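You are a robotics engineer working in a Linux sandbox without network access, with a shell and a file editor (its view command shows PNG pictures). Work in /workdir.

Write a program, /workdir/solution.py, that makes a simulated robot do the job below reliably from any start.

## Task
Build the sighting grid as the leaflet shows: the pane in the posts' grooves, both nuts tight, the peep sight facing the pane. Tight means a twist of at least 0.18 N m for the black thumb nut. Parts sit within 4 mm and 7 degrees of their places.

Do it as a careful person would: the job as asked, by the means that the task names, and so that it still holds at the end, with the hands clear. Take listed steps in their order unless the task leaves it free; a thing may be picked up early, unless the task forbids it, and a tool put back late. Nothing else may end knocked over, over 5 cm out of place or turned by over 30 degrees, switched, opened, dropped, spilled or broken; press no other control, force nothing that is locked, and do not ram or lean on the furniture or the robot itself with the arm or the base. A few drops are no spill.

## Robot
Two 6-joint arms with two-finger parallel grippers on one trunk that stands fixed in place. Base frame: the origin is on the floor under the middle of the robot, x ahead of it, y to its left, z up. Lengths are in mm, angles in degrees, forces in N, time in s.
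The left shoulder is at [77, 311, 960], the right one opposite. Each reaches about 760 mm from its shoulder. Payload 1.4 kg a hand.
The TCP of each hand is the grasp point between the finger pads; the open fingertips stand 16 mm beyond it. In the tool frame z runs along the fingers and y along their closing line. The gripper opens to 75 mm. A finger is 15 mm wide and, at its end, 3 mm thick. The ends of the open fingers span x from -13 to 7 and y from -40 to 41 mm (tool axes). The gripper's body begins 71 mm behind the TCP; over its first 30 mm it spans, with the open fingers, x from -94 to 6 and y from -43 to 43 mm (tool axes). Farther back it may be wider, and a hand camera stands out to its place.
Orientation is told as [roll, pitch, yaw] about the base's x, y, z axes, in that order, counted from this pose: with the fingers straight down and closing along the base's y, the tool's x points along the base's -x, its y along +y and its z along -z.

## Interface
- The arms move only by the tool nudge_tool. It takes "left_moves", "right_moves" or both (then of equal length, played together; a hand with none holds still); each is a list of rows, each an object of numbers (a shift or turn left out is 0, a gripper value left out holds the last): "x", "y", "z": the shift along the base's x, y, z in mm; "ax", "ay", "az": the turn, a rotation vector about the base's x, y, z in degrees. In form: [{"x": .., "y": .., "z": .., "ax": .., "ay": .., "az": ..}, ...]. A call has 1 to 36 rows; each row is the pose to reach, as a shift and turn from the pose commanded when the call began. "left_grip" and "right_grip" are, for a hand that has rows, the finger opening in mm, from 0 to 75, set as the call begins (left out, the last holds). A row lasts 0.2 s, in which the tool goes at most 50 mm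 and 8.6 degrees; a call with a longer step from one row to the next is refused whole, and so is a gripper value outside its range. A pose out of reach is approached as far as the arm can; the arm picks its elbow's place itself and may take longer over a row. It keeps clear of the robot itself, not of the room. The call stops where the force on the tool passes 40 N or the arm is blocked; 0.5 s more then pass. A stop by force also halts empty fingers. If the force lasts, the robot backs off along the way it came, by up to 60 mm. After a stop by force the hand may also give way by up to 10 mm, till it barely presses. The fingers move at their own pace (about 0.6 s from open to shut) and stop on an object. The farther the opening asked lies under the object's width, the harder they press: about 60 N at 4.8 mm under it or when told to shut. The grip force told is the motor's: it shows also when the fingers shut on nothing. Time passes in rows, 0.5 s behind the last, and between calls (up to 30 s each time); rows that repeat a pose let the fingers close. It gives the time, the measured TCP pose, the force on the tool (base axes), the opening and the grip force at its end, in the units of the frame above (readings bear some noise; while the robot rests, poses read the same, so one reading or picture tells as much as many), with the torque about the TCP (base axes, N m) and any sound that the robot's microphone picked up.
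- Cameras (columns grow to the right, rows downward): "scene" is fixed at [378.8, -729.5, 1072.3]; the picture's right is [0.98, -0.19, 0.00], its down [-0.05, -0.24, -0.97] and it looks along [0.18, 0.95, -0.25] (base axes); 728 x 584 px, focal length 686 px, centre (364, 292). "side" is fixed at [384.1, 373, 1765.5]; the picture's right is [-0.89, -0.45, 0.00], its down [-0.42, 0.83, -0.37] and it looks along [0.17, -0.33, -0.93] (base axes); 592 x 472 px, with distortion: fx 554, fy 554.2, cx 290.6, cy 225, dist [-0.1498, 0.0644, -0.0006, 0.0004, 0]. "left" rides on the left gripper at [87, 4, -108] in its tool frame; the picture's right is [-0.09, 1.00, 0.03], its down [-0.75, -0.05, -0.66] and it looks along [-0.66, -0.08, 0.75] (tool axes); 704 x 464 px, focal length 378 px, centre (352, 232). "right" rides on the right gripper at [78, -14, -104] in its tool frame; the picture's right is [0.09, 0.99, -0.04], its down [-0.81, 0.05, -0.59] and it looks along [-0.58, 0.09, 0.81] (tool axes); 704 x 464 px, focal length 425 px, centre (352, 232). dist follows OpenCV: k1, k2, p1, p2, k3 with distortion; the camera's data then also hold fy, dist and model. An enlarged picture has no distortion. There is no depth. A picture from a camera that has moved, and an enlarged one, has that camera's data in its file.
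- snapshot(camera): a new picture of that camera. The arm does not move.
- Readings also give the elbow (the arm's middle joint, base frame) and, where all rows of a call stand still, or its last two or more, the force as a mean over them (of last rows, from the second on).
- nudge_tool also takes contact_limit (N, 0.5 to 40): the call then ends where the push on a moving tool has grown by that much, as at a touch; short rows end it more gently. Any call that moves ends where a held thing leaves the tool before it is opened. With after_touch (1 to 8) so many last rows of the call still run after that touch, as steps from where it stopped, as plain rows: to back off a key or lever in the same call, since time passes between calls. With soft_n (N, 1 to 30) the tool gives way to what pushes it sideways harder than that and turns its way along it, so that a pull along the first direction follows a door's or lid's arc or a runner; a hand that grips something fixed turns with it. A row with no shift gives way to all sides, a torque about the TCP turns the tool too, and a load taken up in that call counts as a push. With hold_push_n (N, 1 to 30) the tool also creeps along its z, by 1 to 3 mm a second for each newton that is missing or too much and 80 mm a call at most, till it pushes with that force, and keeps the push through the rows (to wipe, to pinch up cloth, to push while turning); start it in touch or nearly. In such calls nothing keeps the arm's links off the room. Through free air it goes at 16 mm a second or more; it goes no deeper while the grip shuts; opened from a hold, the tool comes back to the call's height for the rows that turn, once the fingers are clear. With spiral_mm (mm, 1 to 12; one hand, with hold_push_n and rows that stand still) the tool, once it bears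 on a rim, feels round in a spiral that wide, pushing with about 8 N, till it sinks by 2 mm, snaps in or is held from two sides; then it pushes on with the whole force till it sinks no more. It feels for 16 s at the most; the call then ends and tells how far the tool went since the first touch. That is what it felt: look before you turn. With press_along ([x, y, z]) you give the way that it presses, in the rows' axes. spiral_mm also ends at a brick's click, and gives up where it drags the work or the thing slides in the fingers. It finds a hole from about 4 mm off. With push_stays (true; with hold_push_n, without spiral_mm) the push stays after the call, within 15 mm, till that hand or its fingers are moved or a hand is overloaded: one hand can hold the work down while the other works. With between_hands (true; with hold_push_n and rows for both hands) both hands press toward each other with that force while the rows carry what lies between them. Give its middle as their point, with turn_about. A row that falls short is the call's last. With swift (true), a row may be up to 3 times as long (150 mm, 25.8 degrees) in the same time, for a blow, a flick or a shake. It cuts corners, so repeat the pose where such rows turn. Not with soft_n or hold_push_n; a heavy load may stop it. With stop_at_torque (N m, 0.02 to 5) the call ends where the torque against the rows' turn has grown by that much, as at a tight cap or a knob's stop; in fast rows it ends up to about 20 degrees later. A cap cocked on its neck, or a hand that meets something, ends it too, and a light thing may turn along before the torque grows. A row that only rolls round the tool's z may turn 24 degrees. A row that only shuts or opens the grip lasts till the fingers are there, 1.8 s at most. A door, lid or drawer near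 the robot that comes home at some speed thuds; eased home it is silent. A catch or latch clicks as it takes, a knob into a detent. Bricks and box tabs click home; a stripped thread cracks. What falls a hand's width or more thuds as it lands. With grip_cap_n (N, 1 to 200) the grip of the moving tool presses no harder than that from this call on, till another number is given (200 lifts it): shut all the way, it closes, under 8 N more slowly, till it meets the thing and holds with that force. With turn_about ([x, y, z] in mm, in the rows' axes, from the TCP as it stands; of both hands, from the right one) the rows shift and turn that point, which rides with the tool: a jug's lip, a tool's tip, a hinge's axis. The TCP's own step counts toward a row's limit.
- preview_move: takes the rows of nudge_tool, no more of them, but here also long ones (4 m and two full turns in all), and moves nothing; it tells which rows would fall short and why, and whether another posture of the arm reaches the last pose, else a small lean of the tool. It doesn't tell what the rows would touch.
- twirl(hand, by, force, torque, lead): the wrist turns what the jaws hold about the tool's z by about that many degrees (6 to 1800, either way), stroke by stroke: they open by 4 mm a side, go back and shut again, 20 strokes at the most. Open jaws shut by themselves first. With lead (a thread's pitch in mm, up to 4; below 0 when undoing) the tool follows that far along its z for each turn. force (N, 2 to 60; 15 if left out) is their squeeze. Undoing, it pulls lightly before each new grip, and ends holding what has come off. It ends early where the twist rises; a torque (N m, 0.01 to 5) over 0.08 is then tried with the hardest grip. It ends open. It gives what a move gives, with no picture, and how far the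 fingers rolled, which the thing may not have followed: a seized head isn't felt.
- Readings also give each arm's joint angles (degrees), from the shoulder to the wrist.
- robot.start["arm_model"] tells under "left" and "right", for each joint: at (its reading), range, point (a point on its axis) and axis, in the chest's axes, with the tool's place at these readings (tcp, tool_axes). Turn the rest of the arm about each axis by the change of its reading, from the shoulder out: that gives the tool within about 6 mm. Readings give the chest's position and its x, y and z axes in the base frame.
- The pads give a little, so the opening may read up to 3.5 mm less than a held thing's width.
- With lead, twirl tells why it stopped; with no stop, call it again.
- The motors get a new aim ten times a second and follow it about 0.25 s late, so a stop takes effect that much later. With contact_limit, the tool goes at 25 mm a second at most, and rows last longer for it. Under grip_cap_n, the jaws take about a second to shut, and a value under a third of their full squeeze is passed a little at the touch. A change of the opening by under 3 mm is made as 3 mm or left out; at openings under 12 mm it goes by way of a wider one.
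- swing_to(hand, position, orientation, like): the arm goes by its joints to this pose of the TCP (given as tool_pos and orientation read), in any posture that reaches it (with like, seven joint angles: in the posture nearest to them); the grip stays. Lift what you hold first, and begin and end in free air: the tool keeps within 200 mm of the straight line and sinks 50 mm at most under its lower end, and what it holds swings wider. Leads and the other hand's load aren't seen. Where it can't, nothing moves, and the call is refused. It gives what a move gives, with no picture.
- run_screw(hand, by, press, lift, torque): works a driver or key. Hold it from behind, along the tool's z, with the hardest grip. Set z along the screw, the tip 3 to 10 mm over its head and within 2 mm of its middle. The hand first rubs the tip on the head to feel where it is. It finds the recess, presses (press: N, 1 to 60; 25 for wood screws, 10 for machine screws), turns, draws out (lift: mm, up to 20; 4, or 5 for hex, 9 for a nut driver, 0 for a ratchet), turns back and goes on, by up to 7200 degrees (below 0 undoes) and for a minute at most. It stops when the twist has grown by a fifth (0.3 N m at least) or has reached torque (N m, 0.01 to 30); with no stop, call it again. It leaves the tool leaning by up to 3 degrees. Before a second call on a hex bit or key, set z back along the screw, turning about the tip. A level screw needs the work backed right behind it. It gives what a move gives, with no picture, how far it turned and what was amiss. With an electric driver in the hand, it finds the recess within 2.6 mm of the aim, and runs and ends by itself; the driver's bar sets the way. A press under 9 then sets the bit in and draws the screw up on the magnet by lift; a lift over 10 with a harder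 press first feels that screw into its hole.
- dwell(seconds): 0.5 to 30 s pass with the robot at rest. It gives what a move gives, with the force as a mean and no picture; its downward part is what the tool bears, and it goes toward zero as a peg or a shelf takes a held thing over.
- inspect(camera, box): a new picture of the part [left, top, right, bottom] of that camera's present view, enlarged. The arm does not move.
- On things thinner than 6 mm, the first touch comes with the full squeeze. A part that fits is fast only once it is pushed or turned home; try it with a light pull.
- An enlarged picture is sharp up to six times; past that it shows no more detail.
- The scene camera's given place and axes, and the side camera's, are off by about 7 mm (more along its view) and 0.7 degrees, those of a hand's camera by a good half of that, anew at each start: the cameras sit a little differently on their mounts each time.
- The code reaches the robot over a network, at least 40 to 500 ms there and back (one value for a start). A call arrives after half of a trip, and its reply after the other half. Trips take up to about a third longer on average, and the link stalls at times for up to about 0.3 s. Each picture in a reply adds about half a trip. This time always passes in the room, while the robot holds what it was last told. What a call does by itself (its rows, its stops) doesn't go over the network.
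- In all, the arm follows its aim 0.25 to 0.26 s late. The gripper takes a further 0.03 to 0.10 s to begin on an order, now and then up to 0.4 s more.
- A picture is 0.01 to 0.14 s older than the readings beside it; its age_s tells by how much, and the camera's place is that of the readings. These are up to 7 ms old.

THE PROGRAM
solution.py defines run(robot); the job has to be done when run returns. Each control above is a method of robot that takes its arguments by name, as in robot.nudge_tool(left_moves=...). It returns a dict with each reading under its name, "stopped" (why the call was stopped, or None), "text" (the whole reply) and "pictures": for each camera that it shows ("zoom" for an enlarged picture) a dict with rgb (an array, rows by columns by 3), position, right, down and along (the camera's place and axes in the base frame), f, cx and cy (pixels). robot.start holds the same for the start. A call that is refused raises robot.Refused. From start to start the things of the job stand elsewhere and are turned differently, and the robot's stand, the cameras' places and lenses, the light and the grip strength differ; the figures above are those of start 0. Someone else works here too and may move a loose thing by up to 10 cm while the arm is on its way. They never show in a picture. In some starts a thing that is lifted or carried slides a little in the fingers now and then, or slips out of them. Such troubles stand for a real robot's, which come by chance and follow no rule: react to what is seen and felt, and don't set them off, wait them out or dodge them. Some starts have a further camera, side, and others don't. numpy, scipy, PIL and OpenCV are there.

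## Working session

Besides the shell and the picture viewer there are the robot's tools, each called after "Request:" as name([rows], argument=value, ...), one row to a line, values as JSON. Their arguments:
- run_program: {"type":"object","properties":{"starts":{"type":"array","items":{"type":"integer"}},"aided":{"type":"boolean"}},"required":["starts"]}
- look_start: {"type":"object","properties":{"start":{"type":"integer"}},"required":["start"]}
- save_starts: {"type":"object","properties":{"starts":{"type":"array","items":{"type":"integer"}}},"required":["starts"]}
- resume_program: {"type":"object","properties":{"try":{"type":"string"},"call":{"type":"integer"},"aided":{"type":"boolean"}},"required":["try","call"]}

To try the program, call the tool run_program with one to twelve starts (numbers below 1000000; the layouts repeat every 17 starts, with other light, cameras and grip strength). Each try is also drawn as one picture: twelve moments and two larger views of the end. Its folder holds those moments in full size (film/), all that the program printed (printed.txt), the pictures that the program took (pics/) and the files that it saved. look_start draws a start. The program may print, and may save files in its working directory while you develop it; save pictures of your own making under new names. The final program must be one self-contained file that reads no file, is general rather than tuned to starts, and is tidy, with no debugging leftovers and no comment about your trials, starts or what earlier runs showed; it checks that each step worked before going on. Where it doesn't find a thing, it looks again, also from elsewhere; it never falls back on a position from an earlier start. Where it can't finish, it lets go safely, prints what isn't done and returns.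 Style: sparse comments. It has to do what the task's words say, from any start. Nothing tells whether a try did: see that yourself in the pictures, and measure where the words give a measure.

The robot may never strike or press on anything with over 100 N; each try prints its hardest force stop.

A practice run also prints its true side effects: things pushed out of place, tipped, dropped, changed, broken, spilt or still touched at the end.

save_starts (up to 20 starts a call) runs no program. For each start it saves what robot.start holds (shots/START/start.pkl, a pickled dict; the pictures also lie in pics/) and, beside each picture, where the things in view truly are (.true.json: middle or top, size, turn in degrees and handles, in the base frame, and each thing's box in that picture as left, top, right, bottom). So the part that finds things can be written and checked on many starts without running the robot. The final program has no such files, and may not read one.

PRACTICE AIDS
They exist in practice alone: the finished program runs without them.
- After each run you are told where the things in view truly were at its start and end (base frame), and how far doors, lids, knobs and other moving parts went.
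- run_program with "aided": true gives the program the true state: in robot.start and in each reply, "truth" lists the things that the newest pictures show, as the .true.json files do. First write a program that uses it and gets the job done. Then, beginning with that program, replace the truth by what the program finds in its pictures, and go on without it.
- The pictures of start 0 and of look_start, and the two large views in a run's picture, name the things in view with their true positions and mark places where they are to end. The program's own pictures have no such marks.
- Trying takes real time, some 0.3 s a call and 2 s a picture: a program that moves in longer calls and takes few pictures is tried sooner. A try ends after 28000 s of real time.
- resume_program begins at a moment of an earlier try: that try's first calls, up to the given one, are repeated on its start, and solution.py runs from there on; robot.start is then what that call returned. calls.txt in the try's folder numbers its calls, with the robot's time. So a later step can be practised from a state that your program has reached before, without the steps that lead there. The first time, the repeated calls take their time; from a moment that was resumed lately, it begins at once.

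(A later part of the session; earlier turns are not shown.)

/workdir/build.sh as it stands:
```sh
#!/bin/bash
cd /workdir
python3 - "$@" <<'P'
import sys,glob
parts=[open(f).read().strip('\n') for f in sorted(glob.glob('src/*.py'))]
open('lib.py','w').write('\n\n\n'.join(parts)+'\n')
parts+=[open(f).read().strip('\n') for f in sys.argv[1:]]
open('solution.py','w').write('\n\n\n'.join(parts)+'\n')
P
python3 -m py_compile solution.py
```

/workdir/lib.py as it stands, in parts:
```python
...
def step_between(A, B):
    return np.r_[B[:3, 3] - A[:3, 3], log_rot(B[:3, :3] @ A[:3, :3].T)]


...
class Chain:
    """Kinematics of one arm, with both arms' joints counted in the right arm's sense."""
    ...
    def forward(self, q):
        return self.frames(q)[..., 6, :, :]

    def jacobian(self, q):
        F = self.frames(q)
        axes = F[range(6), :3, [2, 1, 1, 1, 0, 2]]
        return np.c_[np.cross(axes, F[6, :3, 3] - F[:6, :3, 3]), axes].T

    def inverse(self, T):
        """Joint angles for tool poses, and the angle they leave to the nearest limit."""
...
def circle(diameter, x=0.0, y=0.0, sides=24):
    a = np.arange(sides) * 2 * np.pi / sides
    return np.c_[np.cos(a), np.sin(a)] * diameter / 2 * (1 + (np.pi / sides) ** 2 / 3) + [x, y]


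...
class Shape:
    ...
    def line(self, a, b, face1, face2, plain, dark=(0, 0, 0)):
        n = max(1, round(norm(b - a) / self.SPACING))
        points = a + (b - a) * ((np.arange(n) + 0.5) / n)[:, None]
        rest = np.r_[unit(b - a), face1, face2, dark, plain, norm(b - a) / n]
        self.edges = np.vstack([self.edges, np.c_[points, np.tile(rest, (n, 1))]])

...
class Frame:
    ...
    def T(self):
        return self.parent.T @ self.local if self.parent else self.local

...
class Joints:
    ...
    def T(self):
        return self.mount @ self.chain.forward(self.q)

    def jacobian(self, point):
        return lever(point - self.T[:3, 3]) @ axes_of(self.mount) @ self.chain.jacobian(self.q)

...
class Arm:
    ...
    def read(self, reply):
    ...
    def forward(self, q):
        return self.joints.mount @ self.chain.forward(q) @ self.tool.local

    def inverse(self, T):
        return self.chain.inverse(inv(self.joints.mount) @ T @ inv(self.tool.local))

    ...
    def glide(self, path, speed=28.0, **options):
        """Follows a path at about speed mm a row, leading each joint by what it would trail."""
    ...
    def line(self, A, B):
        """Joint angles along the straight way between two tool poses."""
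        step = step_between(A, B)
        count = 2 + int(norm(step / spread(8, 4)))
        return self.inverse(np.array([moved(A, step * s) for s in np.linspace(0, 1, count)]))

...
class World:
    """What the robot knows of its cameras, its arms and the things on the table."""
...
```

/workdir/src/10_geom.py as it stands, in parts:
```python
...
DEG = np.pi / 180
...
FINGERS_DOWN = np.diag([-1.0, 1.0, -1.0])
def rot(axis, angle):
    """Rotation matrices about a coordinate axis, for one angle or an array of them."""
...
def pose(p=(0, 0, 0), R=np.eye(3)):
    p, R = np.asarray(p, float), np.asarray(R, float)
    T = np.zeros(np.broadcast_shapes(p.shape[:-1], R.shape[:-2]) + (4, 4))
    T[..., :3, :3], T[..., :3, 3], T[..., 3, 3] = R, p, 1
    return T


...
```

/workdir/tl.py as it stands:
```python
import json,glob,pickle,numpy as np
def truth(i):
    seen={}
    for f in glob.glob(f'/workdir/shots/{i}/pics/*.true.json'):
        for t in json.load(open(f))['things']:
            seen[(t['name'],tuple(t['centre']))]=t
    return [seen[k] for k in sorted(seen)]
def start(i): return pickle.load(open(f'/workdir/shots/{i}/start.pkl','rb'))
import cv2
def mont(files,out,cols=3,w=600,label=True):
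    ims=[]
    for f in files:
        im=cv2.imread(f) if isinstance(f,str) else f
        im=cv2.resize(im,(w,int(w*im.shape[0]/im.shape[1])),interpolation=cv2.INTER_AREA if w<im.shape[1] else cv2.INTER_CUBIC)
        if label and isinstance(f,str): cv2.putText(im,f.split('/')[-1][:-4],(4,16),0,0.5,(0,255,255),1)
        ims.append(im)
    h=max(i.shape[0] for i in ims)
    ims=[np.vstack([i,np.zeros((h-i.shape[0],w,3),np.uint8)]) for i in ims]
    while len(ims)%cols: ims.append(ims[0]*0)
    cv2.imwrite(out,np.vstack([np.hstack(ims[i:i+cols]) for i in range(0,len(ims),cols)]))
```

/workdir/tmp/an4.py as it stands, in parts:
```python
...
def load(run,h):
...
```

```bash
cd /workdir; cat $(ls -d runs/*|tail -1)/trace.txt
```

```text
    0   fit 1 finger left:99/0.61 left:102/0.78 [0. 0. 0. 0. 0. 0.]
    1 anchor [-0.01  0.02 -0.01  0.02 -0.03 -0.01] clock: 1.1
left_tool_pos: [243.4, 485.5, 962.8]
left_orientation: [0.3, 0.4, 0.7]
left_ft_force: [-0.5, 0.4, -0.1]
left_ft_torque: [0.0, 0.0, 0.01]
left_opening: 75.1
left_gripper_force: 0.1
left_joint angles: [-39.0, 4.9, 0.0, 103.4, 71.8, 90.4, -38.3]
left_elbow: [93.1, 327.0, 1223.1]
right_tool_p 1.1
    2   fit 2 finger right:81/0.73 right:76/0.67 [0. 0. 0. 0. 0. 0.]
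    2 anchor [ 0.02  0.01 -0.01 -0.01  0.   -0.04] clock: 5.2
left_tool_pos: [268.6, 444.9, 1018.8]
left_orientation: [-0.2, -0.6, 35.8]
left_ft_force: [-0.3, -0.6, -1.4]
left_ft_torque: [-0.03, 0.0, 0.05]
left_opening: 75.1
left_gripper_force: 0.1
left_joint angles: [-35.0, 5.6, 0.0, 89.8, 84.0, 89.8, 0.8]
left_elbow: [98.0, 326.1, 1222.9]
right_to 5.2
    5   fit 3 grid frame base scene:146/0.69 [-0.01  0.01  0.01  0.    0.    0.11]
    5   fit 4 grooved post scene:104/0.52 [-0.57  0.6   0.12  0.01 -0.02  0.05]
    5   fit 5 grooved post scene:103/0.51 [-0.67  0.32 -0.03 -0.46  0.67  0.01]
    5   fit 6 grid pane scene:61/0.66 [-0.24 -0.04 -0.04  1.13  0.31 -0.33]
    5   fit 7 top rail scene:106/0.82 [-0.55 -0.02 -0.   -0.    0.   -0.11]
    5   fit 8 sight stem scene:50/0.48 [-0.04 -0.13  0.    0.    0.   -0.17]
    5   fit 9 peep sight scene:54/0.63 [-0.82  0.08 -0.    0.    0.   -0.07]
    5   fit 10 black thumb nut scene:50/0.63 [-0.47 -0.01  0.   -0.   -0.   -0.  ]
    5   fit 11 black thumb nut scene:51/0.71 [ 0.18 -0.63  0.01  0.   -0.    0.  ]
    5   fit 12 pane holder scene:102/0.58 [ 0.62 -0.11  0.    0.    0.   -0.24]
    6   fit 13 grid frame base side:97/0.84 [ 0.01  0.01  0.01  0.   -0.    0.07]
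    6   fit 14 grooved post side:45/0.35 [ 0.2   0.06  0.13  0.5  -0.28  0.03]
    6   fit 15 grooved post side:51/0.54 [ 0.75  0.52  0.14  0.83 -0.77 -0.17]
    6   fit 16 grid pane side:37/0.88 [ 0.79  0.86  0.04  0.4  -0.17 -0.22]
    6   fit 17 top rail side:59/0.72 [ 0.19 -0.07 -0.    0.   -0.    0.02]
    6   fit 18 sight stem side:39/0.42 [ 0.04  0.26  0.01  0.   -0.    0.04]
    6   fit 19 peep sight side:32/0.53 [ 0.06  0.07 -0.    0.    0.   -0.01]
    6   fit 20 black thumb nut side:25/0.77 [0.1 0.2 0.  0.  0.  0. ]
    6   fit 21 black thumb nut side:32/0.71 [-0.01  0.19  0.01  0.    0.    0.  ]
    6   fit 22 pane holder side:57/0.47 [-0.16 -0.14 -0.   -0.   -0.   -0.03]
    9 glide [-9.34 -7.88  1.89 -1.49  2.61 -0.06] [ 0.25 -0.51  1.17 -3.67  0.18  0.17]
   10   fit 23 grid frame base right:197/0.77 [-0.01 -0.   -0.04  0.   -0.   -0.02]
   10   fit 24 grooved post right:41/0.71 [ 0.1   0.07 -0.01 -0.   -0.02 -0.06]
   10   fit 25 grooved post right:162/0.54 [-0.    0.    0.12 -0.06 -0.01 -0.4 ]
   10   fit 26 grid pane right:56/0.81 [ 0.5   0.84  0.03  0.39 -0.08 -0.18]
   10   fit 27 sight stem right:47/0.54 [-0.26 -0.29  0.   -0.   -0.   -0.07]
   10   fit 28 black thumb nut right:51/0.65 [ 0.03  0.08 -0.    0.   -0.    0.  ]
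   10   fit 29 pane holder right:83/0.88 [-0.15 -0.19  0.   -0.    0.    0.05]
   11  slide [ 0.82  2.16  6.5   0.51 -0.9   0.45] [-0.22  0.29  1.09 -0.35 -0.05  0.23]
   17   inch [14.  10.3  5.3  4.6 12.6  1.6  3.7  1.8 10.3 13.1  6.7  7.1  0.5]
   29   inch [4.5 3.9 5.5 2.  3.  6.  1.4 3.9 1.9 4.4 5.1 6.3 3.1 5.7 3.4 2.8 1.9 5.4 7.5 4.2]
   30  slide [ 2.17  1.48  6.38  0.55 -0.68  0.11] [ 0.02  0.15  1.28 -0.56  0.07  0.13]
   35   inch [14.4 10.1  5.3  7.2  6.6  2.   2.3  1.1  1.1  1.4  0.9]
   37   inch [5.5 3.7 0.9]
   38  slide [-2.12 -1.06  3.97 -0.02 -0.21 -0.14] [-0.07  1.   -0.88  0.05 -0.15 -0.2 ]
   49   inch [ 7.8  7.5  5.9 10.   4.   4.1  6.   4.2  3.   4.3  5.4  5.5  5.2 13.5  2.7  2.  14.6  3.6  6.7  8.5]
   61   inch [ 9.2  6.3  6.3  2.2  2.5 12.3  2.8  5.   3.   5.2  1.3  6.5  7.4  5.9  6.1  6.4  8.3 25.4  9.5 13.2]
   61 [0.47 0.54 0.7  1.3  1.05 1.18 0.94 0.87 0.51 1.03 1.   1.19]
   62 glide [-0.83  0.92  6.88  0.34 -0.25  0.28] [-0.09  0.54  0.58 -0.72  0.2   0.12]
   63   fit 30 grid frame base right:130/0.78 [-0.01  0.01  0.01 -0.   -0.   -0.02]
   63   fit 31 grooved post right:71/0.63 [ 0.17  0.4   0.04  0.19 -0.11 -0.06]
   63   fit 32 grid pane right:53/0.72 [ 0.04 -0.01 -0.06 -0.03 -0.04 -0.02]
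   63   fit 33 sight stem right:46/0.47 [-0.05 -0.14  0.    0.    0.   -0.04]
   63   fit 34 black thumb nut right:55/0.61 [-0.08  0.02 -0.    0.    0.    0.  ]
   63   fit 35 pane holder right:59/0.63 [ 0.04  0.04 -0.    0.   -0.    0.01]
   64  slide [ 1.84  1.27  5.38  0.26 -0.62 -0.14] [-0.06  0.17  0.78 -0.3  -0.23 -0.11]
   70   inch [11.9  8.2  6.2  5.2  3.2  3.5  3.   1.8  2.1  2.1  2.1  0.8]
   82   inch [3.8 2.  1.  1.5 1.1 1.3 2.1 1.7 1.  3.1 3.4 1.6 1.1 2.  2.1 2.1 3.7 1.3 2.1 1.5]
   83  slide [-0.64 -0.45 -0.19  0.23 -0.04  0.1 ] [ 0.06  0.49 -0.93  0.61  0.21  0.08]
   92   inch [1.8 2.6 4.7 4.4 2.6 1.7 2.8 5.3 5.3 4.2 1.6 1.9 1.8 1.5 1.2 0.5]
  104   inch [ 3.3  8.9  9.7  8.4  4.5  4.1  2.4  2.2  2.2  2.1  1.6  2.1 11.9  4.   4.   3.9  5.   7.  11.7  7.2]
  105  slide [ 2.57  1.39  6.43  0.64 -0.73 -0.2 ] [ 0.07  0.26  0.83 -0.14  0.05 -0.16]
  107   inch [15.5 33.8  7.2  3.2  0.5]
  111   inch [4.9 6.1 2.4 1.7 3.1 3.3 1.8 1.3 1. ]
  111 [1.03 0.89 0.77 1.   1.19 1.07 0.85 0.93 0.65 1.1  1.01 1.24]
  112 glide [ 0.15  1.64  1.3   0.09 -0.08 -0.15] [-0.19 -0.06  0.33 -0.14 -0.21 -0.27]
  113   fit 36 grid pane  [ 0. -0. -0.  0.  0.  0.]
  114  slide [-1.32 -1.88 -2.61 -0.03  0.32 -0.15] [ 0.14  0.21 -0.76  0.25  0.07 -0.08]
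  114   inch [8.4 0.8]
  116   inch [4.3 2.3 3.4 1.9 1. ]
  117  slide [ 1.61  1.86  9.86  0.4  -1.12  0.04] [-0.15  0.72  0.49 -0.03 -0.17  0.01]
  119   inch [17.9 26.3  4.4  2.4  0.8]
  120   inch [4.6 1.9 2.8 0.8]
  121  slide [-0.33 -1.34 -0.98  0.02  0.19 -0.26] [ 0.12  0.04 -0.21  0.01 -0.03 -0.17]
  124   inch [4.9 4.6 3.2 3.7 3.1 4.2 0.9]
  128   inch [4.2 4.  2.8 2.2 2.1 1.2 3.4 3.  0.8]
  128 [0.86 0.85 0.99 1.26 1.2  1.19 0.6  1.   0.71 1.81 1.15 1.  ]
```

```bash
cd /workdir && cat > exp/e8.py <<'E'
def run(robot):
    w = World(robot); rng = np.random.default_rng(0); a = w.arms[1]; L = []
    def play(rows, tag):
        c, q = a.command, a.joints.read; a.play(rows); L.append((tag, c, q, np.array(rows), a.joints.read, a.reply['clock']))
    q0 = a.chain.inverse(pose((450, -40, 940), rot(2, .5)@rot(1, -15*DEG)@FINGERS_DOWN))[0]
    a.glide([q0])
    for j, lo, hi in ((1, 1.0, 3.6), (2, .4, 2.4), (3, .8, 2.4)):
        e = np.eye(6)[j]
        for i in range(90 if j < 3 else 50):
            r = a.joints.read.copy()
            if i % 3 == 0: s = np.sign(q0[j]-r[j]+rng.normal()*DEG)
            c = a.command.copy(); c[j] = r[j]
            play([c+e*s*rng.uniform(lo, hi)*DEG, c], j)
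    pickle.dump(L, open('data.pkl', 'wb'))
E
./build.sh exp/dbg.py exp/e8.py; python3 -c "import matplotlib; print(matplotlib.__version__)"; python3 -c "import mujoco"; which gcc cc
```

```text
Traceback (most recent call last):
  File "<string>", line 1, in <module>
    import matplotlib; print(matplotlib.__version__)
    ^^^^^^^^^^^^^^^^^
ModuleNotFoundError: No module named 'matplotlib'
which: no gcc in (/usr/local/sbin:/usr/local/bin:/usr/sbin:/usr/bin:/sbin:/bin)
which: no cc in (/usr/local/sbin:/usr/local/bin:/usr/sbin:/usr/bin:/sbin:/bin)
```

Request:
run_program(starts=[13], aided=true)

```text
start 13: the program ran to its end; ended at 284 s after 231 calls; force stops 0; side effects: none; picture: runs/015_start13/film.png
truly, at the start (base frame, mm): grid frame base middle [480.0, 27.0, 757.0], turned -92.0 degrees; grooved post middle [375.0, 255.0, 828.0], turned -179.0 degrees; grooved post middle [437.0, 253.0, 828.0], turned -173.0 degrees; grid pane middle [560.0, -140.0, 804.0], turned 4.0 degrees; top rail middle [296.0, -158.0, 753.0], turned 86.0 degrees; sight stem middle [483.0, 191.0, 772.0], turned 160.0 degrees; peep sight middle [288.0, 121.0, 768.0], turned -64.0 degrees; black thumb nut middle [294.0, 206.0, 754.0], turned -142.0 degrees; black thumb nut middle [595.0, 30.0, 754.0], turned 95.0 degrees; thick thumb middle [351.0, 429.0, 774.0], turned -148.0 degrees; brass column middle [467.0, -284.0, 823.0], turned -135.0 degrees; wrist stand middle [485.0, 558.0, 777.0], turned -46.0 degrees; prism arm middle [362.0, -313.0, 760.0], turned -26.0 degrees; column holder middle [467.0, -284.0, 760.0], turned -135.0 degrees; pane holder middle [560.0, -138.0, 758.0], turned -86.0 degrees; long finger joint middle [425.0, 756.0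, 781.0], turned -96.0 degrees
truly, at the end (base frame, mm): grid frame base middle [480.0, 27.0, 757.0], turned -92.0 degrees; grooved post middle [375.0, 255.0, 828.0], turned -179.0 degrees; grooved post middle [437.0, 253.0, 828.0], turned -173.0 degrees; grid pane middle [560.0, -140.0, 804.0], turned 4.0 degrees; top rail middle [296.0, -158.0, 753.0], turned 86.0 degrees; sight stem middle [483.0, 191.0, 772.0], turned 160.0 degrees; peep sight middle [288.0, 121.0, 768.0], turned -64.0 degrees; black thumb nut middle [294.0, 206.0, 754.0], turned -142.0 degrees; black thumb nut middle [595.0, 30.0, 754.0], turned 95.0 degrees; pane holder middle [560.0, -138.0, 758.0], turned -86.0 degrees; thick thumb middle [351.0, 429.0, 774.0], turned -148.0 degrees; brass column middle [467.0, -284.0, 823.0], turned -135.0 degrees; column holder middle [467.0, -284.0, 760.0], turned -135.0 degrees; prism arm middle [362.0, -313.0, 760.0], turned -26.0 degrees; wrist stand middle [485.0, 558.0, 777.0], turned -46.0 degrees; post holder middle [437.0, 253.0, 756.0], turned -92.0 degrees
```

```bash
cd /workdir && cat >> tl.py <<'E'
def scatter(x,y,c=None,title='',w=640,h=400):
    x,y=np.asarray(x,float),np.asarray(y,float); im=np.full((h,w,3),255,np.uint8)
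    X=lambda v:int(45+(v-x.min())/(np.ptp(x)+1e-9)*(w-60)); Y=lambda v:int(h-25-(v-y.min())/(np.ptp(y)+1e-9)*(h-45))
    def ticks(v):
        s=10**np.floor(np.log10(np.ptp(v)/3+1e-9)); s*=1 if np.ptp(v)/s<10 else 2 if np.ptp(v)/s<18 else 5
        return np.arange(np.ceil(v.min()/s),v.max()/s)*s
    for t in ticks(x): cv2.line(im,(X(t),0),(X(t),h-20),(220,)*3); cv2.putText(im,'%g'%round(t,4),(X(t)-10,h-5),0,.4,(0,0,0))
    for t in ticks(y): cv2.line(im,(40,Y(t)),(w,Y(t)),(220,)*3); cv2.putText(im,'%g'%round(t,4),(2,Y(t)+4),0,.4,(0,0,0))
    C=[(0,0,255),(0,150,0),(255,0,0),(0,0,0),(200,0,200),(0,160,255)]
    for i in range(len(x)): cv2.circle(im,(X(x[i]),Y(y[i])),3,C[0 if c is None else int(c[i])%6],-1,16)
    cv2.putText(im,title,(50,14),0,.5,(0,0,0)); return im
E
cat > tmp/p1.py <<'E'
from lib import *; from tl import *
L=pickle.load(open('runs/015_start13/data.pkl','rb')); ims=[]
for j in(1,2,3):
    D=[l for l in L if l[0]==j]
    A=np.array([(l[3][0]-l[2])[j] for l in D])/DEG; S=np.array([l[4]-l[2] for l in D])/DEG
    last=0;c=[]
    for a,s in zip(A,S[:,j]):
        c.append(0 if last*a>0 else 2)
        if abs(s)>.08: last=s
    ims.append(scatter(A,S[:,j],c,'J%d red=same dir as last move'%(j+1)))
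    print(S.std(0))
ims.append(scatter(range(len(L)),np.diff([0]+[l[5] for l in L]).clip(0,2)))
mont(ims,'tmp/a.png',2,640)
E
python3 - < tmp/p1.py
```

```text
[0.03758966 0.14277599 0.07803112 0.03562879 0.02167014 0.02094273]
[0.03471183 0.0234973  0.20972371 0.02560885 0.03216586 0.02364515]
[0.03025485 0.02697136 0.0740446  0.21670379 0.03041227 0.02298037]
```

View /workdir/tmp/a.png

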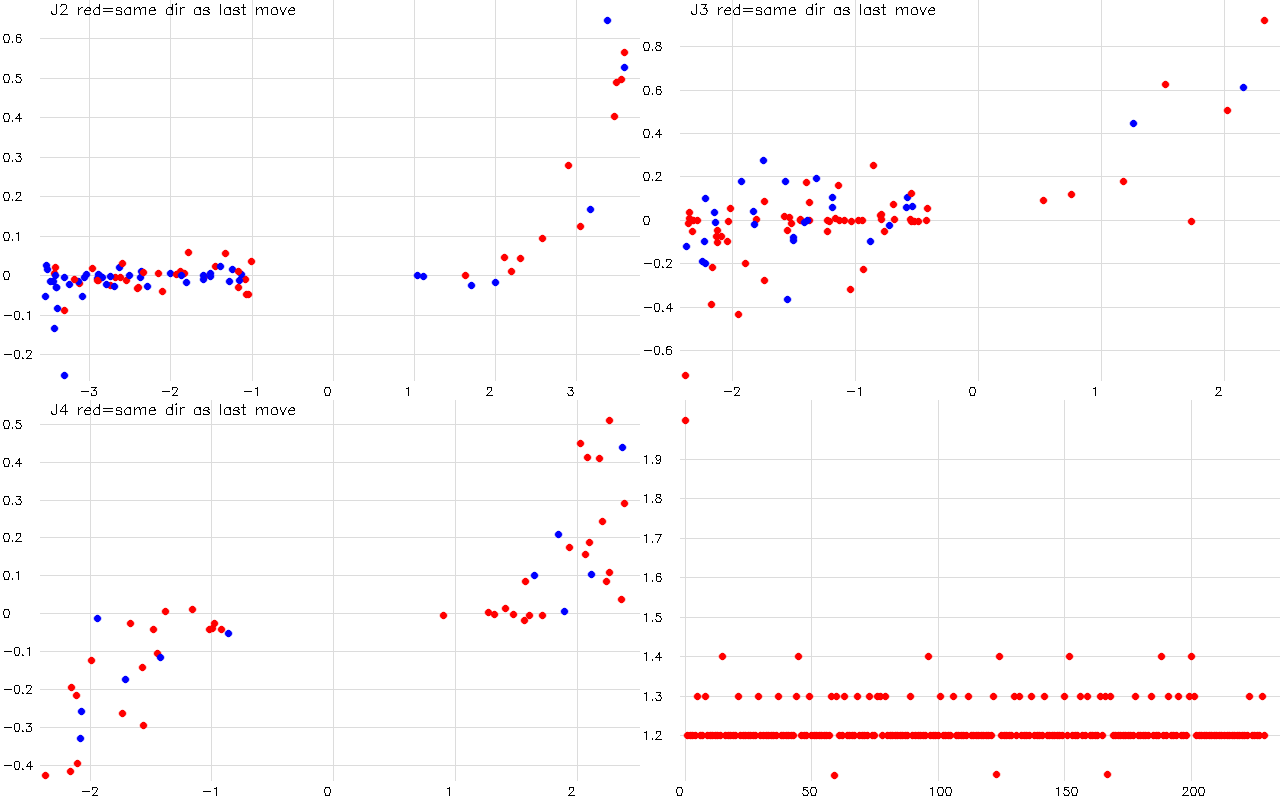

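```bash
cd /workdir && head -c 900 runs/015_start13/calls.txt; cat > tmp/p2.py <<'E'
from lib import *; from tl import *
np.set_printoptions(precision=2,suppress=True,linewidth=200,floatmode='fixed')
L=pickle.load(open('runs/015_start13/data.pkl','rb')); ims=[]
n=len(L)
for j in(1,2,3):
    ims.append(scatter(np.r_[np.arange(n),np.arange(n),np.arange(n)],np.r_[[l[3][0][j] for l in L],[l[3][1][j] for l in L],[l[4][j] for l in L]]/DEG,np.repeat([5,2,0],n),'J%d peak(orange) rest(blue) read(red)'%(j+1),1400,380))
mont(ims,'tmp/a.png',1,1400)
E
python3 - < tmp/p2.py
```

```text
1 3.1 s nudge_tool
2 4.3 s nudge_tool
3 5.5 s nudge_tool
4 6.7 s nudge_tool
5 7.9 s nudge_tool
6 9.1 s nudge_tool
7 10.4 s nudge_tool
8 11.6 s nudge_tool
9 12.8 s nudge_tool
10 14.1 s nudge_tool
11 15.3 s nudge_tool
12 16.5 s nudge_tool
13 17.7 s nudge_tool
14 18.9 s nudge_tool
15 20.1 s nudge_tool
16 21.3 s nudge_tool
17 22.7 s nudge_tool
18 23.9 s nudge_tool
19 25.1 s nudge_tool
20 26.3 s nudge_tool
21 27.5 s nudge_tool
22 28.7 s nudge_tool
23 30.0 s nudge_tool
24 31.2 s nudge_tool
25 32.4 s nudge_tool
26 33.6 s nudge_tool
27 34.8 s nudge_tool
28 36.0 s nudge_tool
29 37.2 s nudge_tool
30 38.4 s nudge_tool
31 39.7 s nudge_tool
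32 40.9 s nudge_tool
33 42.1 s nudge_tool
34 43.3 s nudge_tool
35 44.5 s nudge_tool
36 45.7 s nudge_tool
37 46.9 s nudge_tool
38 48.1 s nudge_tool
39 49.4 s nudge_tool
40 50.6 s nudge_tool
41 51.8 s nudge_tool
42 53.0 s nudge_tool
43 54.2 s nudge_tool
44 55.4 s nu
```

View /workdir/tmp/a.png

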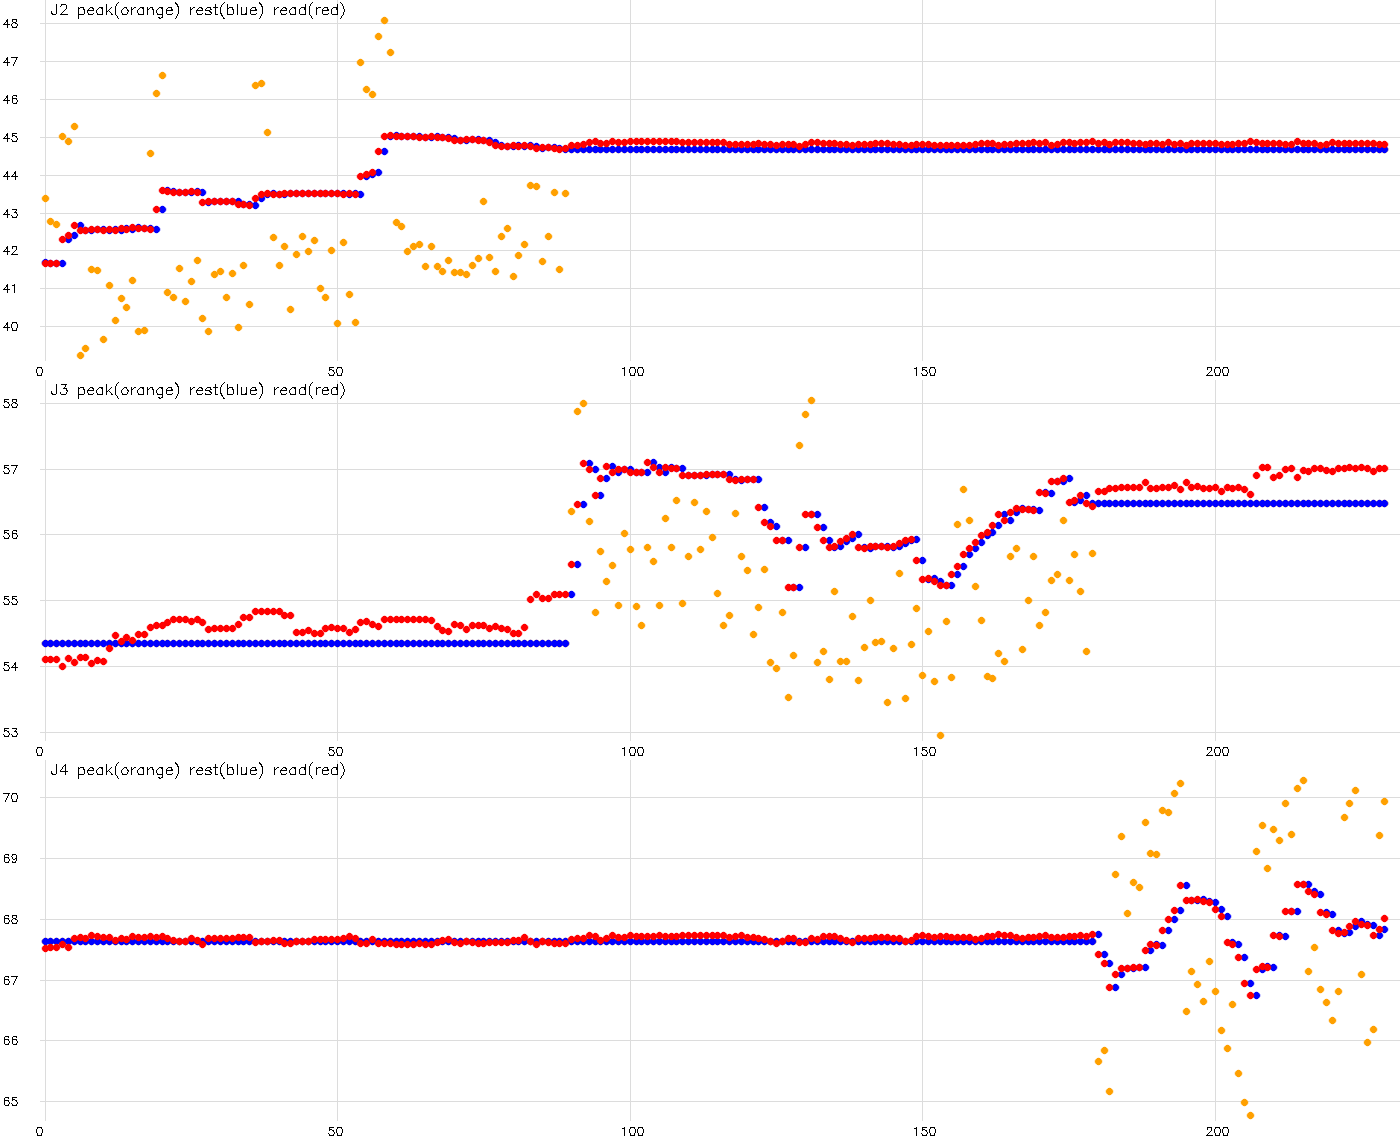

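```bash
cd /workdir && cat > exp/e8.py <<'E'
def run(robot):
    w = World(robot); rng = np.random.default_rng(0); a = w.arms[1]; L = []
    def play(rows, tag):
        c, q = a.command, a.joints.read; a.play(rows); L.append((tag, c, q, np.array(rows), a.joints.read, a.reply))
    q0 = a.chain.inverse(pose((450, -40, 940), rot(2, .5)@rot(1, -15*DEG)@FINGERS_DOWN))[0]
    a.glide([q0]); c = a.joints.read.copy()
    for i in range(15): play([c]*4, 0)
    for i in range(30): play([c+rng.normal(size=6)*.2*DEG]*4, 1)
    for i in range(15): play([c+np.eye(6)[1]*-2*DEG]+[c]*4, 2)
    for i in range(15): play([c+np.eye(6)[1]*-rng.uniform(1,3)*DEG]+[c]*4, 3)
    for i in range(15): play([c+np.array([0,-.5,1,-.5,0,0])*.08*(i-7)*DEG]*4, 4)
    pickle.dump((robot.start, L), open('data.pkl', 'wb'))
E
./build.sh exp/dbg.py exp/e8.py
```

```text
(no output)
```

Request:
run_program(starts=[13], aided=true)

```text
start 13: the program ran to its end; ended at 154 s after 91 calls; force stops 0; side effects: none; picture: runs/016_start13/film.png
truly, at the start (base frame, mm): grid frame base middle [480.0, 27.0, 757.0], turned -92.0 degrees; grooved post middle [375.0, 255.0, 828.0], turned -179.0 degrees; grooved post middle [437.0, 253.0, 828.0], turned -173.0 degrees; grid pane middle [560.0, -140.0, 804.0], turned 4.0 degrees; top rail middle [296.0, -158.0, 753.0], turned 86.0 degrees; sight stem middle [483.0, 191.0, 772.0], turned 160.0 degrees; peep sight middle [288.0, 121.0, 768.0], turned -64.0 degrees; black thumb nut middle [294.0, 206.0, 754.0], turned -142.0 degrees; black thumb nut middle [595.0, 30.0, 754.0], turned 95.0 degrees; thick thumb middle [351.0, 429.0, 774.0], turned -148.0 degrees; brass column middle [467.0, -284.0, 823.0], turned -135.0 degrees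; wrist stand middle [485.0, 558.0, 777.0], turned -46.0 degrees; prism arm middle [362.0, -313.0, 760.0], turned -26.0 degrees; column holder middle [467.0, -284.0, 760.0], turned -135.0 degrees; pane holder middle [560.0, -138.0, 758.0], turned -86.0 degrees; long finger joint middle [425.0, 756.0, 781.0], turned -96.0 degrees
truly, at the end (base frame, mm): grid frame base middle [480.0, 27.0, 757.0], turned -92.0 degrees; grooved post middle [375.0, 255.0, 828.0], turned -179.0 degrees; grooved post middle [437.0, 253.0, 828.0], turned -173.0 degrees; grid pane middle [560.0, -140.0, 804.0], turned 4.0 degrees; top rail middle [296.0, -158.0, 753.0], turned 86.0 degrees; sight stem middle [483.0, 191.0, 772.0], turned 160.0 degrees; peep sight middle [288.0, 121.0, 768.0], turned -64.0 degrees; black thumb nut middle [294.0, 206.0, 754.0], turned -142.0 degrees; black thumb nut middle [595.0, 30.0, 754.0], turned 95.0 degrees; thick thumb middle [351.0, 429.0, 774.0], turned -148.0 degrees; pane holder middle [560.0, -138.0, 758.0], turned -86.0 degrees; brass column middle [467.0, -284.0, 823.0], turned -135.0 degrees; column holder middle [467.0, -284.0, 760.0], turned -135.0 degrees; wrist stand middle [485.0, 558.0, 777.0], turned -46.0 degrees; prism arm middle [362.0, -313.0, 760.0], turned -26.0 degrees; leaflet middle [760.0, 81.0, 879.0], turned -93.0 degrees
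```

```bash
cd /workdir && cat > tmp/p3.py <<'E'
from lib import *; from tl import *
np.set_printoptions(precision=2,suppress=True,linewidth=200,floatmode='fixed')
s,L=pickle.load(open('runs/016_start13/data.pkl','rb')); ch=Chain(s,'right')
tau=[];lag=[]
for l in L:
    J=ch.jacobian(l[4]); J[:3]/=1000; r=l[5]
    tau.append(-J.T@np.r_[r['right_mean force'],r['right_ft_torque']]); lag.append((l[3][-1]-l[4])/DEG)
tau=np.array(tau);lag=np.array(lag); tag=np.array([l[0] for l in L]); ims=[]
m=tag==1
print(np.linalg.lstsq(np.c_[lag[m]*DEG,np.ones(m.sum())],tau[m],rcond=None)[0].T)
for j in(1,2,3):
    ims.append(scatter(lag[:,j],tau[:,j],tag,'J%d torque vs lag'%(j+1)))
    ims.append(scatter(range(len(L)),tau[:,j]-lag[:,j]*DEG*[80,80,80,10,10,10][j]/2,tag,'J%d resid'%(j+1)))
mont(ims,'tmp/a.png',2,640)
print(np.array([l[4]-L[0][4] for l in L])[::5].T/DEG)
E
python3 - < tmp/p3.py
```

```text
[[  47.00   -4.43   -2.47   -1.93   -0.91   -1.33   -0.01]
 [-142.25   79.72  166.45  -60.05   40.43   57.13   -0.25]
 [-229.78  101.46  253.14  -88.54   65.27   99.60   -0.44]
 [-176.91   65.99  189.89  -61.38   52.31   77.75   -0.35]
 [ -17.78    1.31    0.65    0.15    8.11   -3.32   -0.00]
 [   6.96    1.74   -1.31    0.19   -5.63    5.81    0.01]]
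[[ 0.00  0.00  0.00  0.06 -0.07 -0.05 -0.06  0.09 -0.04 -0.02  0.02 -0.01 -0.04 -0.01 -0.07 -0.03 -0.05 -0.06]
 [ 0.00  0.00  0.00  0.02  0.00  0.01  0.02  0.01 -0.01  0.02  0.02  0.03 -0.01 -0.01 -0.00  0.02 -0.01  0.00]
 [ 0.00  0.00  0.00 -0.06 -0.01  0.02  0.25  0.23  0.00 -0.36  0.02  0.04  0.10  0.10  0.11  0.10  0.10  0.10]
 [ 0.00  0.00  0.00  0.03 -0.01  0.03 -0.06 -0.06 -0.09  0.24  0.23  0.23  0.20  0.20  0.20  0.22  0.21  0.20]
 [ 0.00  0.00  0.00  0.02  0.02  0.01  0.01  0.00  0.01  0.01 -0.01 -0.01 -0.01 -0.01  0.00 -0.01 -0.00 -0.00]
 [ 0.00  0.00  0.00  0.07  0.06  0.02  0.07  0.04 -0.02 -0.01  0.01 -0.00 -0.02 -0.00  0.01 -0.01 -0.03 -0.03]]
```

View /workdir/tmp/a.png

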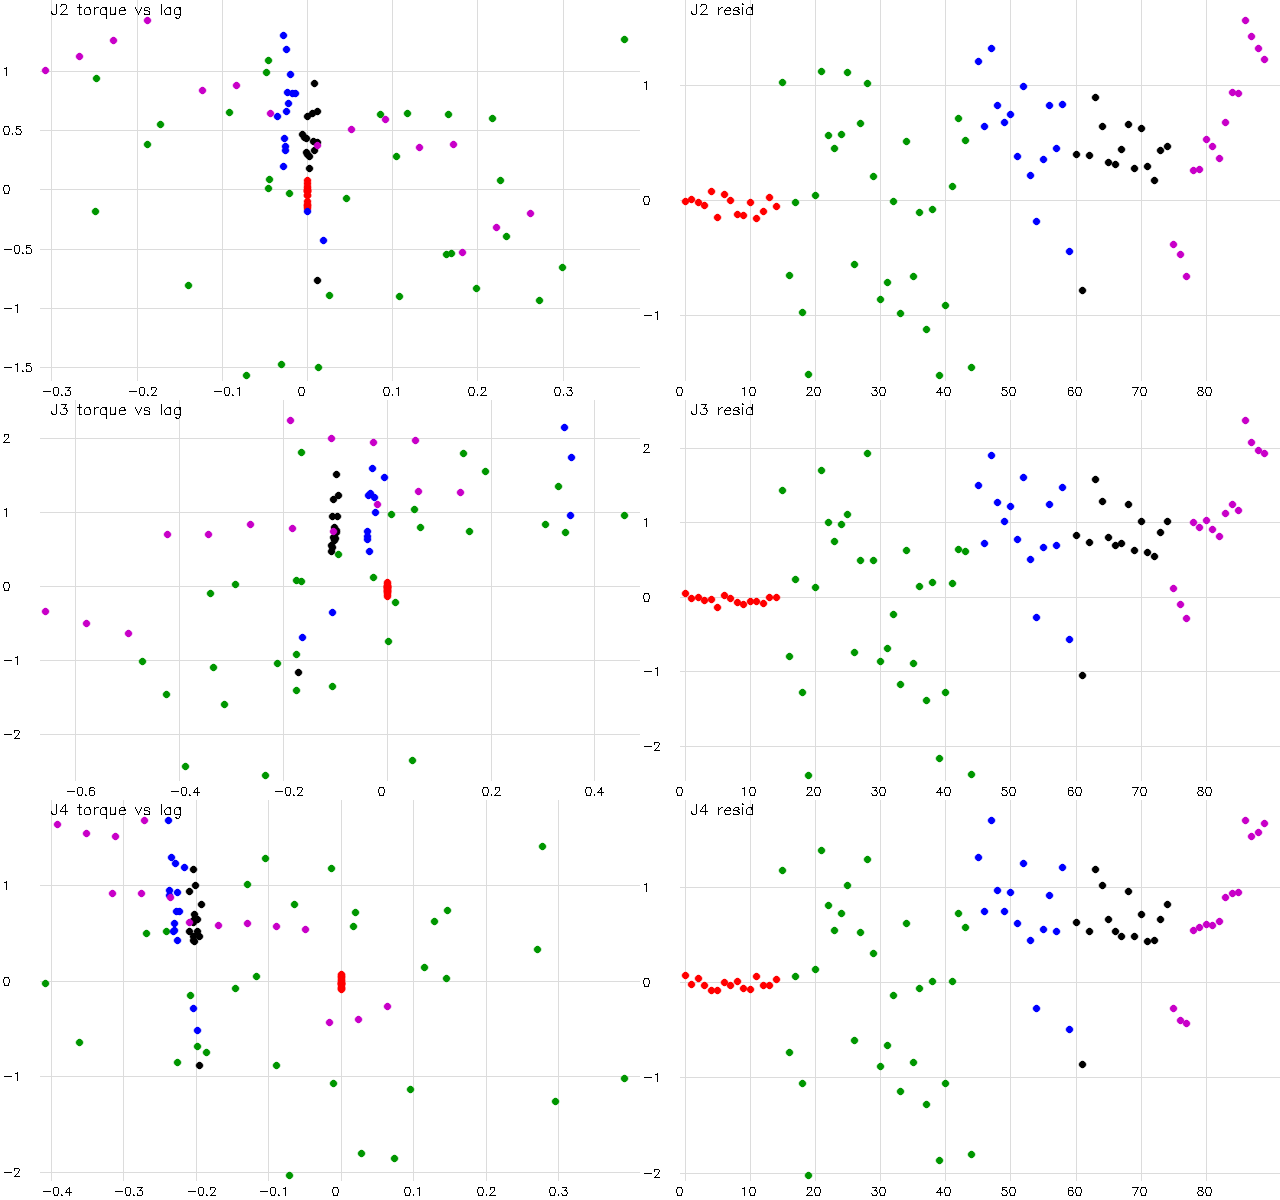

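```bash
cd /workdir && cat > tmp/p3.py <<'E'
from lib import *; from tl import *
np.set_printoptions(precision=2,suppress=True,linewidth=200,floatmode='fixed',sign=' ')
s,L=pickle.load(open('runs/016_start13/data.pkl','rb')); ch=Chain(s,'right')
R=rot(2,L[0][4][0]); T0=ch.forward(L[0][4])
for i,l in enumerate(L):
    if i<12 or 32<i<45 or 56<i<74: continue
    r=l[5]; d=step_between(T0,ch.forward(l[3][-1]))
    print(i,(l[3][-1]-l[4])/DEG,d[:3]@R,r['right_mean force']@R,r['right_ft_torque']@R,r['clock'])
E
python3 - < tmp/p3.py
```

```text
12 [-0.04 -0.00  0.00  0.00  0.02  0.08] [-0.00 -0.34 -0.00] [-0.12 -0.11 -0.23] [-0.01 -0.01 -0.01] 24.1
13 [-0.04 -0.00  0.00  0.00  0.02  0.08] [-0.00 -0.34 -0.00] [-0.07 -0.13  0.10] [-0.02  0.02 -0.01] 25.7
14 [-0.04 -0.00  0.00  0.00  0.02  0.08] [-0.00 -0.34 -0.00] [ 0.08 -0.02 -0.15] [-0.02 -0.02  0.03] 27.3
15 [-0.07 -0.05  0.19 -0.01 -0.11  0.07] [-0.54  0.24 -0.42] [ 4.89  0.01  2.25] [ 0.01  0.07  0.02] 28.9
16 [ 0.04  0.17 -0.18 -0.19 -0.12 -0.00] [ 1.55  2.19 -0.70] [-2.94 -0.23 -1.10] [-0.01  0.01  0.04] 30.5
17 [-0.39 -0.02 -0.29 -0.12 -0.09  0.02] [ 1.50 -3.92  1.62] [ 0.29  0.55 -0.03] [-0.01  0.02  0.00] 32.1
18 [-0.03  0.20 -0.10  0.39 -0.13  0.07] [-1.10  0.78 -1.65] [-4.33  0.07 -1.93] [-0.06 -0.08 -0.03] 33.7
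19 [ 0.00  0.01 -0.23 -0.07 -0.08  0.05] [ 1.32  1.46  0.66] [-8.20 -0.08 -3.23] [-0.01 -0.05  0.00] 35.3
20 [-0.17 -0.05 -0.03  0.11  0.04  0.09] [-0.34 -2.07  0.43] [ 0.49  0.31 -0.05] [-0.03 -0.03  0.01] 37.0
21 [-0.10 -0.05  0.15  0.28 -0.23  0.31] [-1.81 -0.45 -0.69] [ 5.75  0.30  2.40] [-0.08  0.06  0.07] 38.6
22 [ 0.07  0.12  0.05 -0.06  0.30  0.39] [ 0.07  1.34 -1.46] [ 3.34 -0.17  1.44] [ 0.01  0.04  0.06] 40.2
23 [ 0.10  0.22  0.06 -0.24  0.02  0.15] [ 0.72  2.74 -2.31] [ 2.24 -0.09  1.41] [-0.03  0.06  0.02] 41.8
24 [-0.21  0.09  0.01  0.15 -0.21 -0.06] [-0.93 -1.87 -1.10] [ 2.98  0.65  1.40] [-0.04  0.03  0.02] 43.4
25 [-0.07 -0.25  0.33 -0.13  0.08  0.00] [-0.81 -1.29  0.21] [ 3.76  0.34  1.90] [-0.03 -0.04  0.00] 45.0
26 [ 0.08  0.23  0.00 -0.36  0.02  0.12] [ 1.36  2.36 -2.49] [-2.43 -0.29 -0.74] [ 0.02  0.03  0.02] 46.6
27 [-0.02 -0.17  0.34 -0.27 -0.13  0.17] [-0.17  1.85 -0.66] [ 2.03 -0.07  1.23] [-0.04  0.03  0.00] 48.2
28 [-0.07  0.37 -0.16 -0.11 -0.06 -0.16] [ 0.30 -0.20 -3.29] [ 5.27  0.03  2.84] [-0.01  0.07  0.00] 49.9
29 [-0.21  0.10 -0.09  0.27 -0.13  0.36] [-1.53 -1.74 -1.67] [ 1.28  0.37  0.58] [-0.09 -0.00  0.02] 51.5
30 [-0.04  0.30 -0.33 -0.09  0.06  0.21] [ 0.89 -0.80 -2.00] [-3.46  0.28 -1.33] [-0.02  0.01  0.08] 53.1
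31 [-0.05 -0.14 -0.47 -0.20  0.01  0.26] [ 2.18 -0.21  2.37] [-2.50  0.18 -1.66] [ 0.01  0.03  0.01] 54.8
32 [-0.04 -0.25  0.02 -0.21 -0.12  0.21] [ 0.50 -0.10  0.97] [-0.45 -0.24 -0.31] [-0.05  0.03  0.01] 56.4
45 [-0.03 -0.02  0.36 -0.23  0.01  0.09] [-0.00 -0.34 -0.00] [ 5.18  0.12  2.60] [ 0.00  0.04  0.00] 77.5
46 [-0.06 -0.04  0.35 -0.23 -0.00  0.07] [-0.00 -0.34 -0.00] [ 2.99  0.03  1.40] [ 0.01  0.04 -0.02] 79.4
47 [-0.03 -0.03  0.34 -0.24  0.01  0.08] [-0.00 -0.34 -0.00] [ 6.83  0.31  2.86] [ 0.01  0.05  0.01] 81.2
48 [-0.09 -0.02 -0.03 -0.24 -0.03  0.05] [-0.00 -0.34 -0.00] [ 3.83  0.21  1.78] [-0.03  0.03  0.03] 83.0
49 [-0.05 -0.02 -0.02 -0.22  0.03  0.07] [-0.00 -0.34 -0.00] [ 3.14 -0.10  1.56] [-0.04  0.08 -0.03] 84.8
50 [-0.06 -0.02 -0.02 -0.23  0.03  0.06] [-0.00 -0.34 -0.00] [ 3.96 -0.06  1.70] [-0.02  0.08 -0.02] 86.6
51 [-0.03 -0.03 -0.04 -0.23  0.03  0.08] [-0.00 -0.34 -0.00] [ 2.80  0.26  0.98] [-0.04  0.11  0.00] 88.4
52 [-0.08 -0.02 -0.03 -0.23  0.02  0.05] [-0.00 -0.34 -0.00] [ 5.08 -0.11  2.18] [ 0.02  0.06  0.01] 90.2
53 [-0.01 -0.03 -0.03 -0.23  0.03  0.09] [-0.00 -0.34 -0.00] [ 1.85  0.10  0.49] [-0.01  0.04 -0.01] 92.0
54 [-0.11 -0.00 -0.10 -0.20 -0.03  0.04] [-0.00 -0.34 -0.00] [-1.20 -0.01 -0.40] [ 0.04 -0.01 -0.04] 93.8
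55 [-0.03 -0.03 -0.04 -0.23  0.03  0.08] [-0.00 -0.34 -0.00] [ 2.18  0.43  0.73] [-0.02  0.02 -0.02] 95.6
56 [-0.04 -0.01 -0.04 -0.24  0.03  0.07] [-0.00 -0.34 -0.00] [ 3.72  0.20  1.86] [-0.02  0.06  0.00] 97.5
74 [-0.01 -0.01 -0.10 -0.19  0.03  0.09] [-0.00 -0.34 -0.00] [ 3.36 -0.33  1.04] [ 0.01  0.04 -0.01] 130.0
75 [-0.01  0.26 -0.66  0.06  0.03  0.09] [ 0.79 -0.34  0.36] [-1.05  0.29 -0.42] [-0.04  0.00 -0.03] 131.6
76 [-0.01  0.22 -0.58  0.02  0.03  0.09] [ 0.67 -0.34  0.31] [-1.47  0.50 -0.61] [-0.02  0.02 -0.02] 133.2
77 [-0.01  0.18 -0.50 -0.02  0.03  0.09] [ 0.56 -0.34  0.26] [-1.44  0.23 -1.02] [-0.02  0.05 -0.03] 134.8
78 [ 0.01  0.17 -0.42 -0.05  0.02  0.10] [ 0.45 -0.34  0.21] [ 2.54  0.33  1.01] [ 0.01  0.10 -0.01] 136.4
79 [ 0.01  0.13 -0.34 -0.09  0.02  0.10] [ 0.34 -0.34  0.15] [ 2.57 -0.25  0.91] [-0.03  0.08  0.01] 138.0
80 [ 0.01  0.09 -0.26 -0.13  0.02  0.10] [ 0.23 -0.34  0.10] [ 2.43  0.18  1.31] [-0.06  0.02  0.02] 139.7
81 [ 0.01  0.05 -0.18 -0.17  0.02  0.10] [ 0.11 -0.34  0.05] [ 2.44  0.29  1.16] [-0.01  0.04 -0.03] 141.2
82 [ 0.01  0.01 -0.10 -0.21  0.02  0.10] [-0.00 -0.34 -0.00] [ 2.72  0.04  0.91] [-0.03  0.07  0.00] 142.9
83 [ 0.02 -0.04 -0.02 -0.24  0.02  0.10] [-0.11 -0.34 -0.05] [ 3.69  0.25  1.48] [-0.01  0.06 -0.04] 144.5
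84 [ 0.02 -0.08  0.06 -0.28  0.02  0.10] [-0.23 -0.34 -0.10] [ 3.84  0.19  2.03] [ 0.01  0.07 -0.03] 146.1
85 [ 0.02 -0.12  0.14 -0.32  0.02  0.10] [-0.34 -0.34 -0.16] [ 3.91  0.15  1.95] [-0.02  0.08 -0.04] 147.7
86 [ 0.01 -0.19 -0.19 -0.27  0.04  0.09] [-0.45 -0.34 -0.21] [ 7.01  0.54  3.22] [-0.01  0.11 -0.02] 149.3
87 [ 0.01 -0.23 -0.11 -0.31  0.04  0.09] [-0.57 -0.34 -0.26] [ 6.20  0.53  2.78] [ 0.01  0.07 -0.03] 150.9
88 [ 0.01 -0.27 -0.03 -0.35  0.04  0.09] [-0.68 -0.34 -0.31] [ 6.35  0.45  2.47] [-0.01  0.06 -0.02] 152.5
89 [ 0.01 -0.31  0.05 -0.39  0.04  0.09] [-0.80 -0.34 -0.37] [ 6.91  0.51  2.27] [-0.03  0.10 -0.01] 154.1
```

```bash
cd /workdir && cat > exp/e8.py <<'E'
def run(robot):
    w = World(robot); rng = np.random.default_rng(0); a = w.arms[1]; L = []; E = np.eye(6)*DEG
    def play(rows, tag):
        c, q = a.command, a.joints.read; a.play(rows); L.append((tag, c, q, np.array(rows), a.joints.read, a.reply))
    for t in (15, 55):
        q0 = a.chain.inverse(pose((450, -40, 940), rot(2, .5)@rot(1, -t*DEG)@FINGERS_DOWN))[0]
        a.glide([q0]); c = a.joints.read.copy()
        for tag, d in enumerate((E[5]*.5, E[0]*.2, E[1]*.5, E[3]*.5, E[2]*.2)):
            for i in range(14): play([c+d*(-1)**i], tag)
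        for i in range(14): play(np.linspace(a.command, c+E[1]*.5*(-1)**i, 5)[1:], 5)
        for x in np.r_[0:8, 8:-8:-1, -8:8]: play([c+np.array([0,-.5,1,-.5,0,0])*.05*x*DEG], 6)
    pickle.dump((robot.start, L), open('data.pkl', 'wb'))
E
./build.sh exp/dbg.py exp/e8.py
```

```text
(no output)
```

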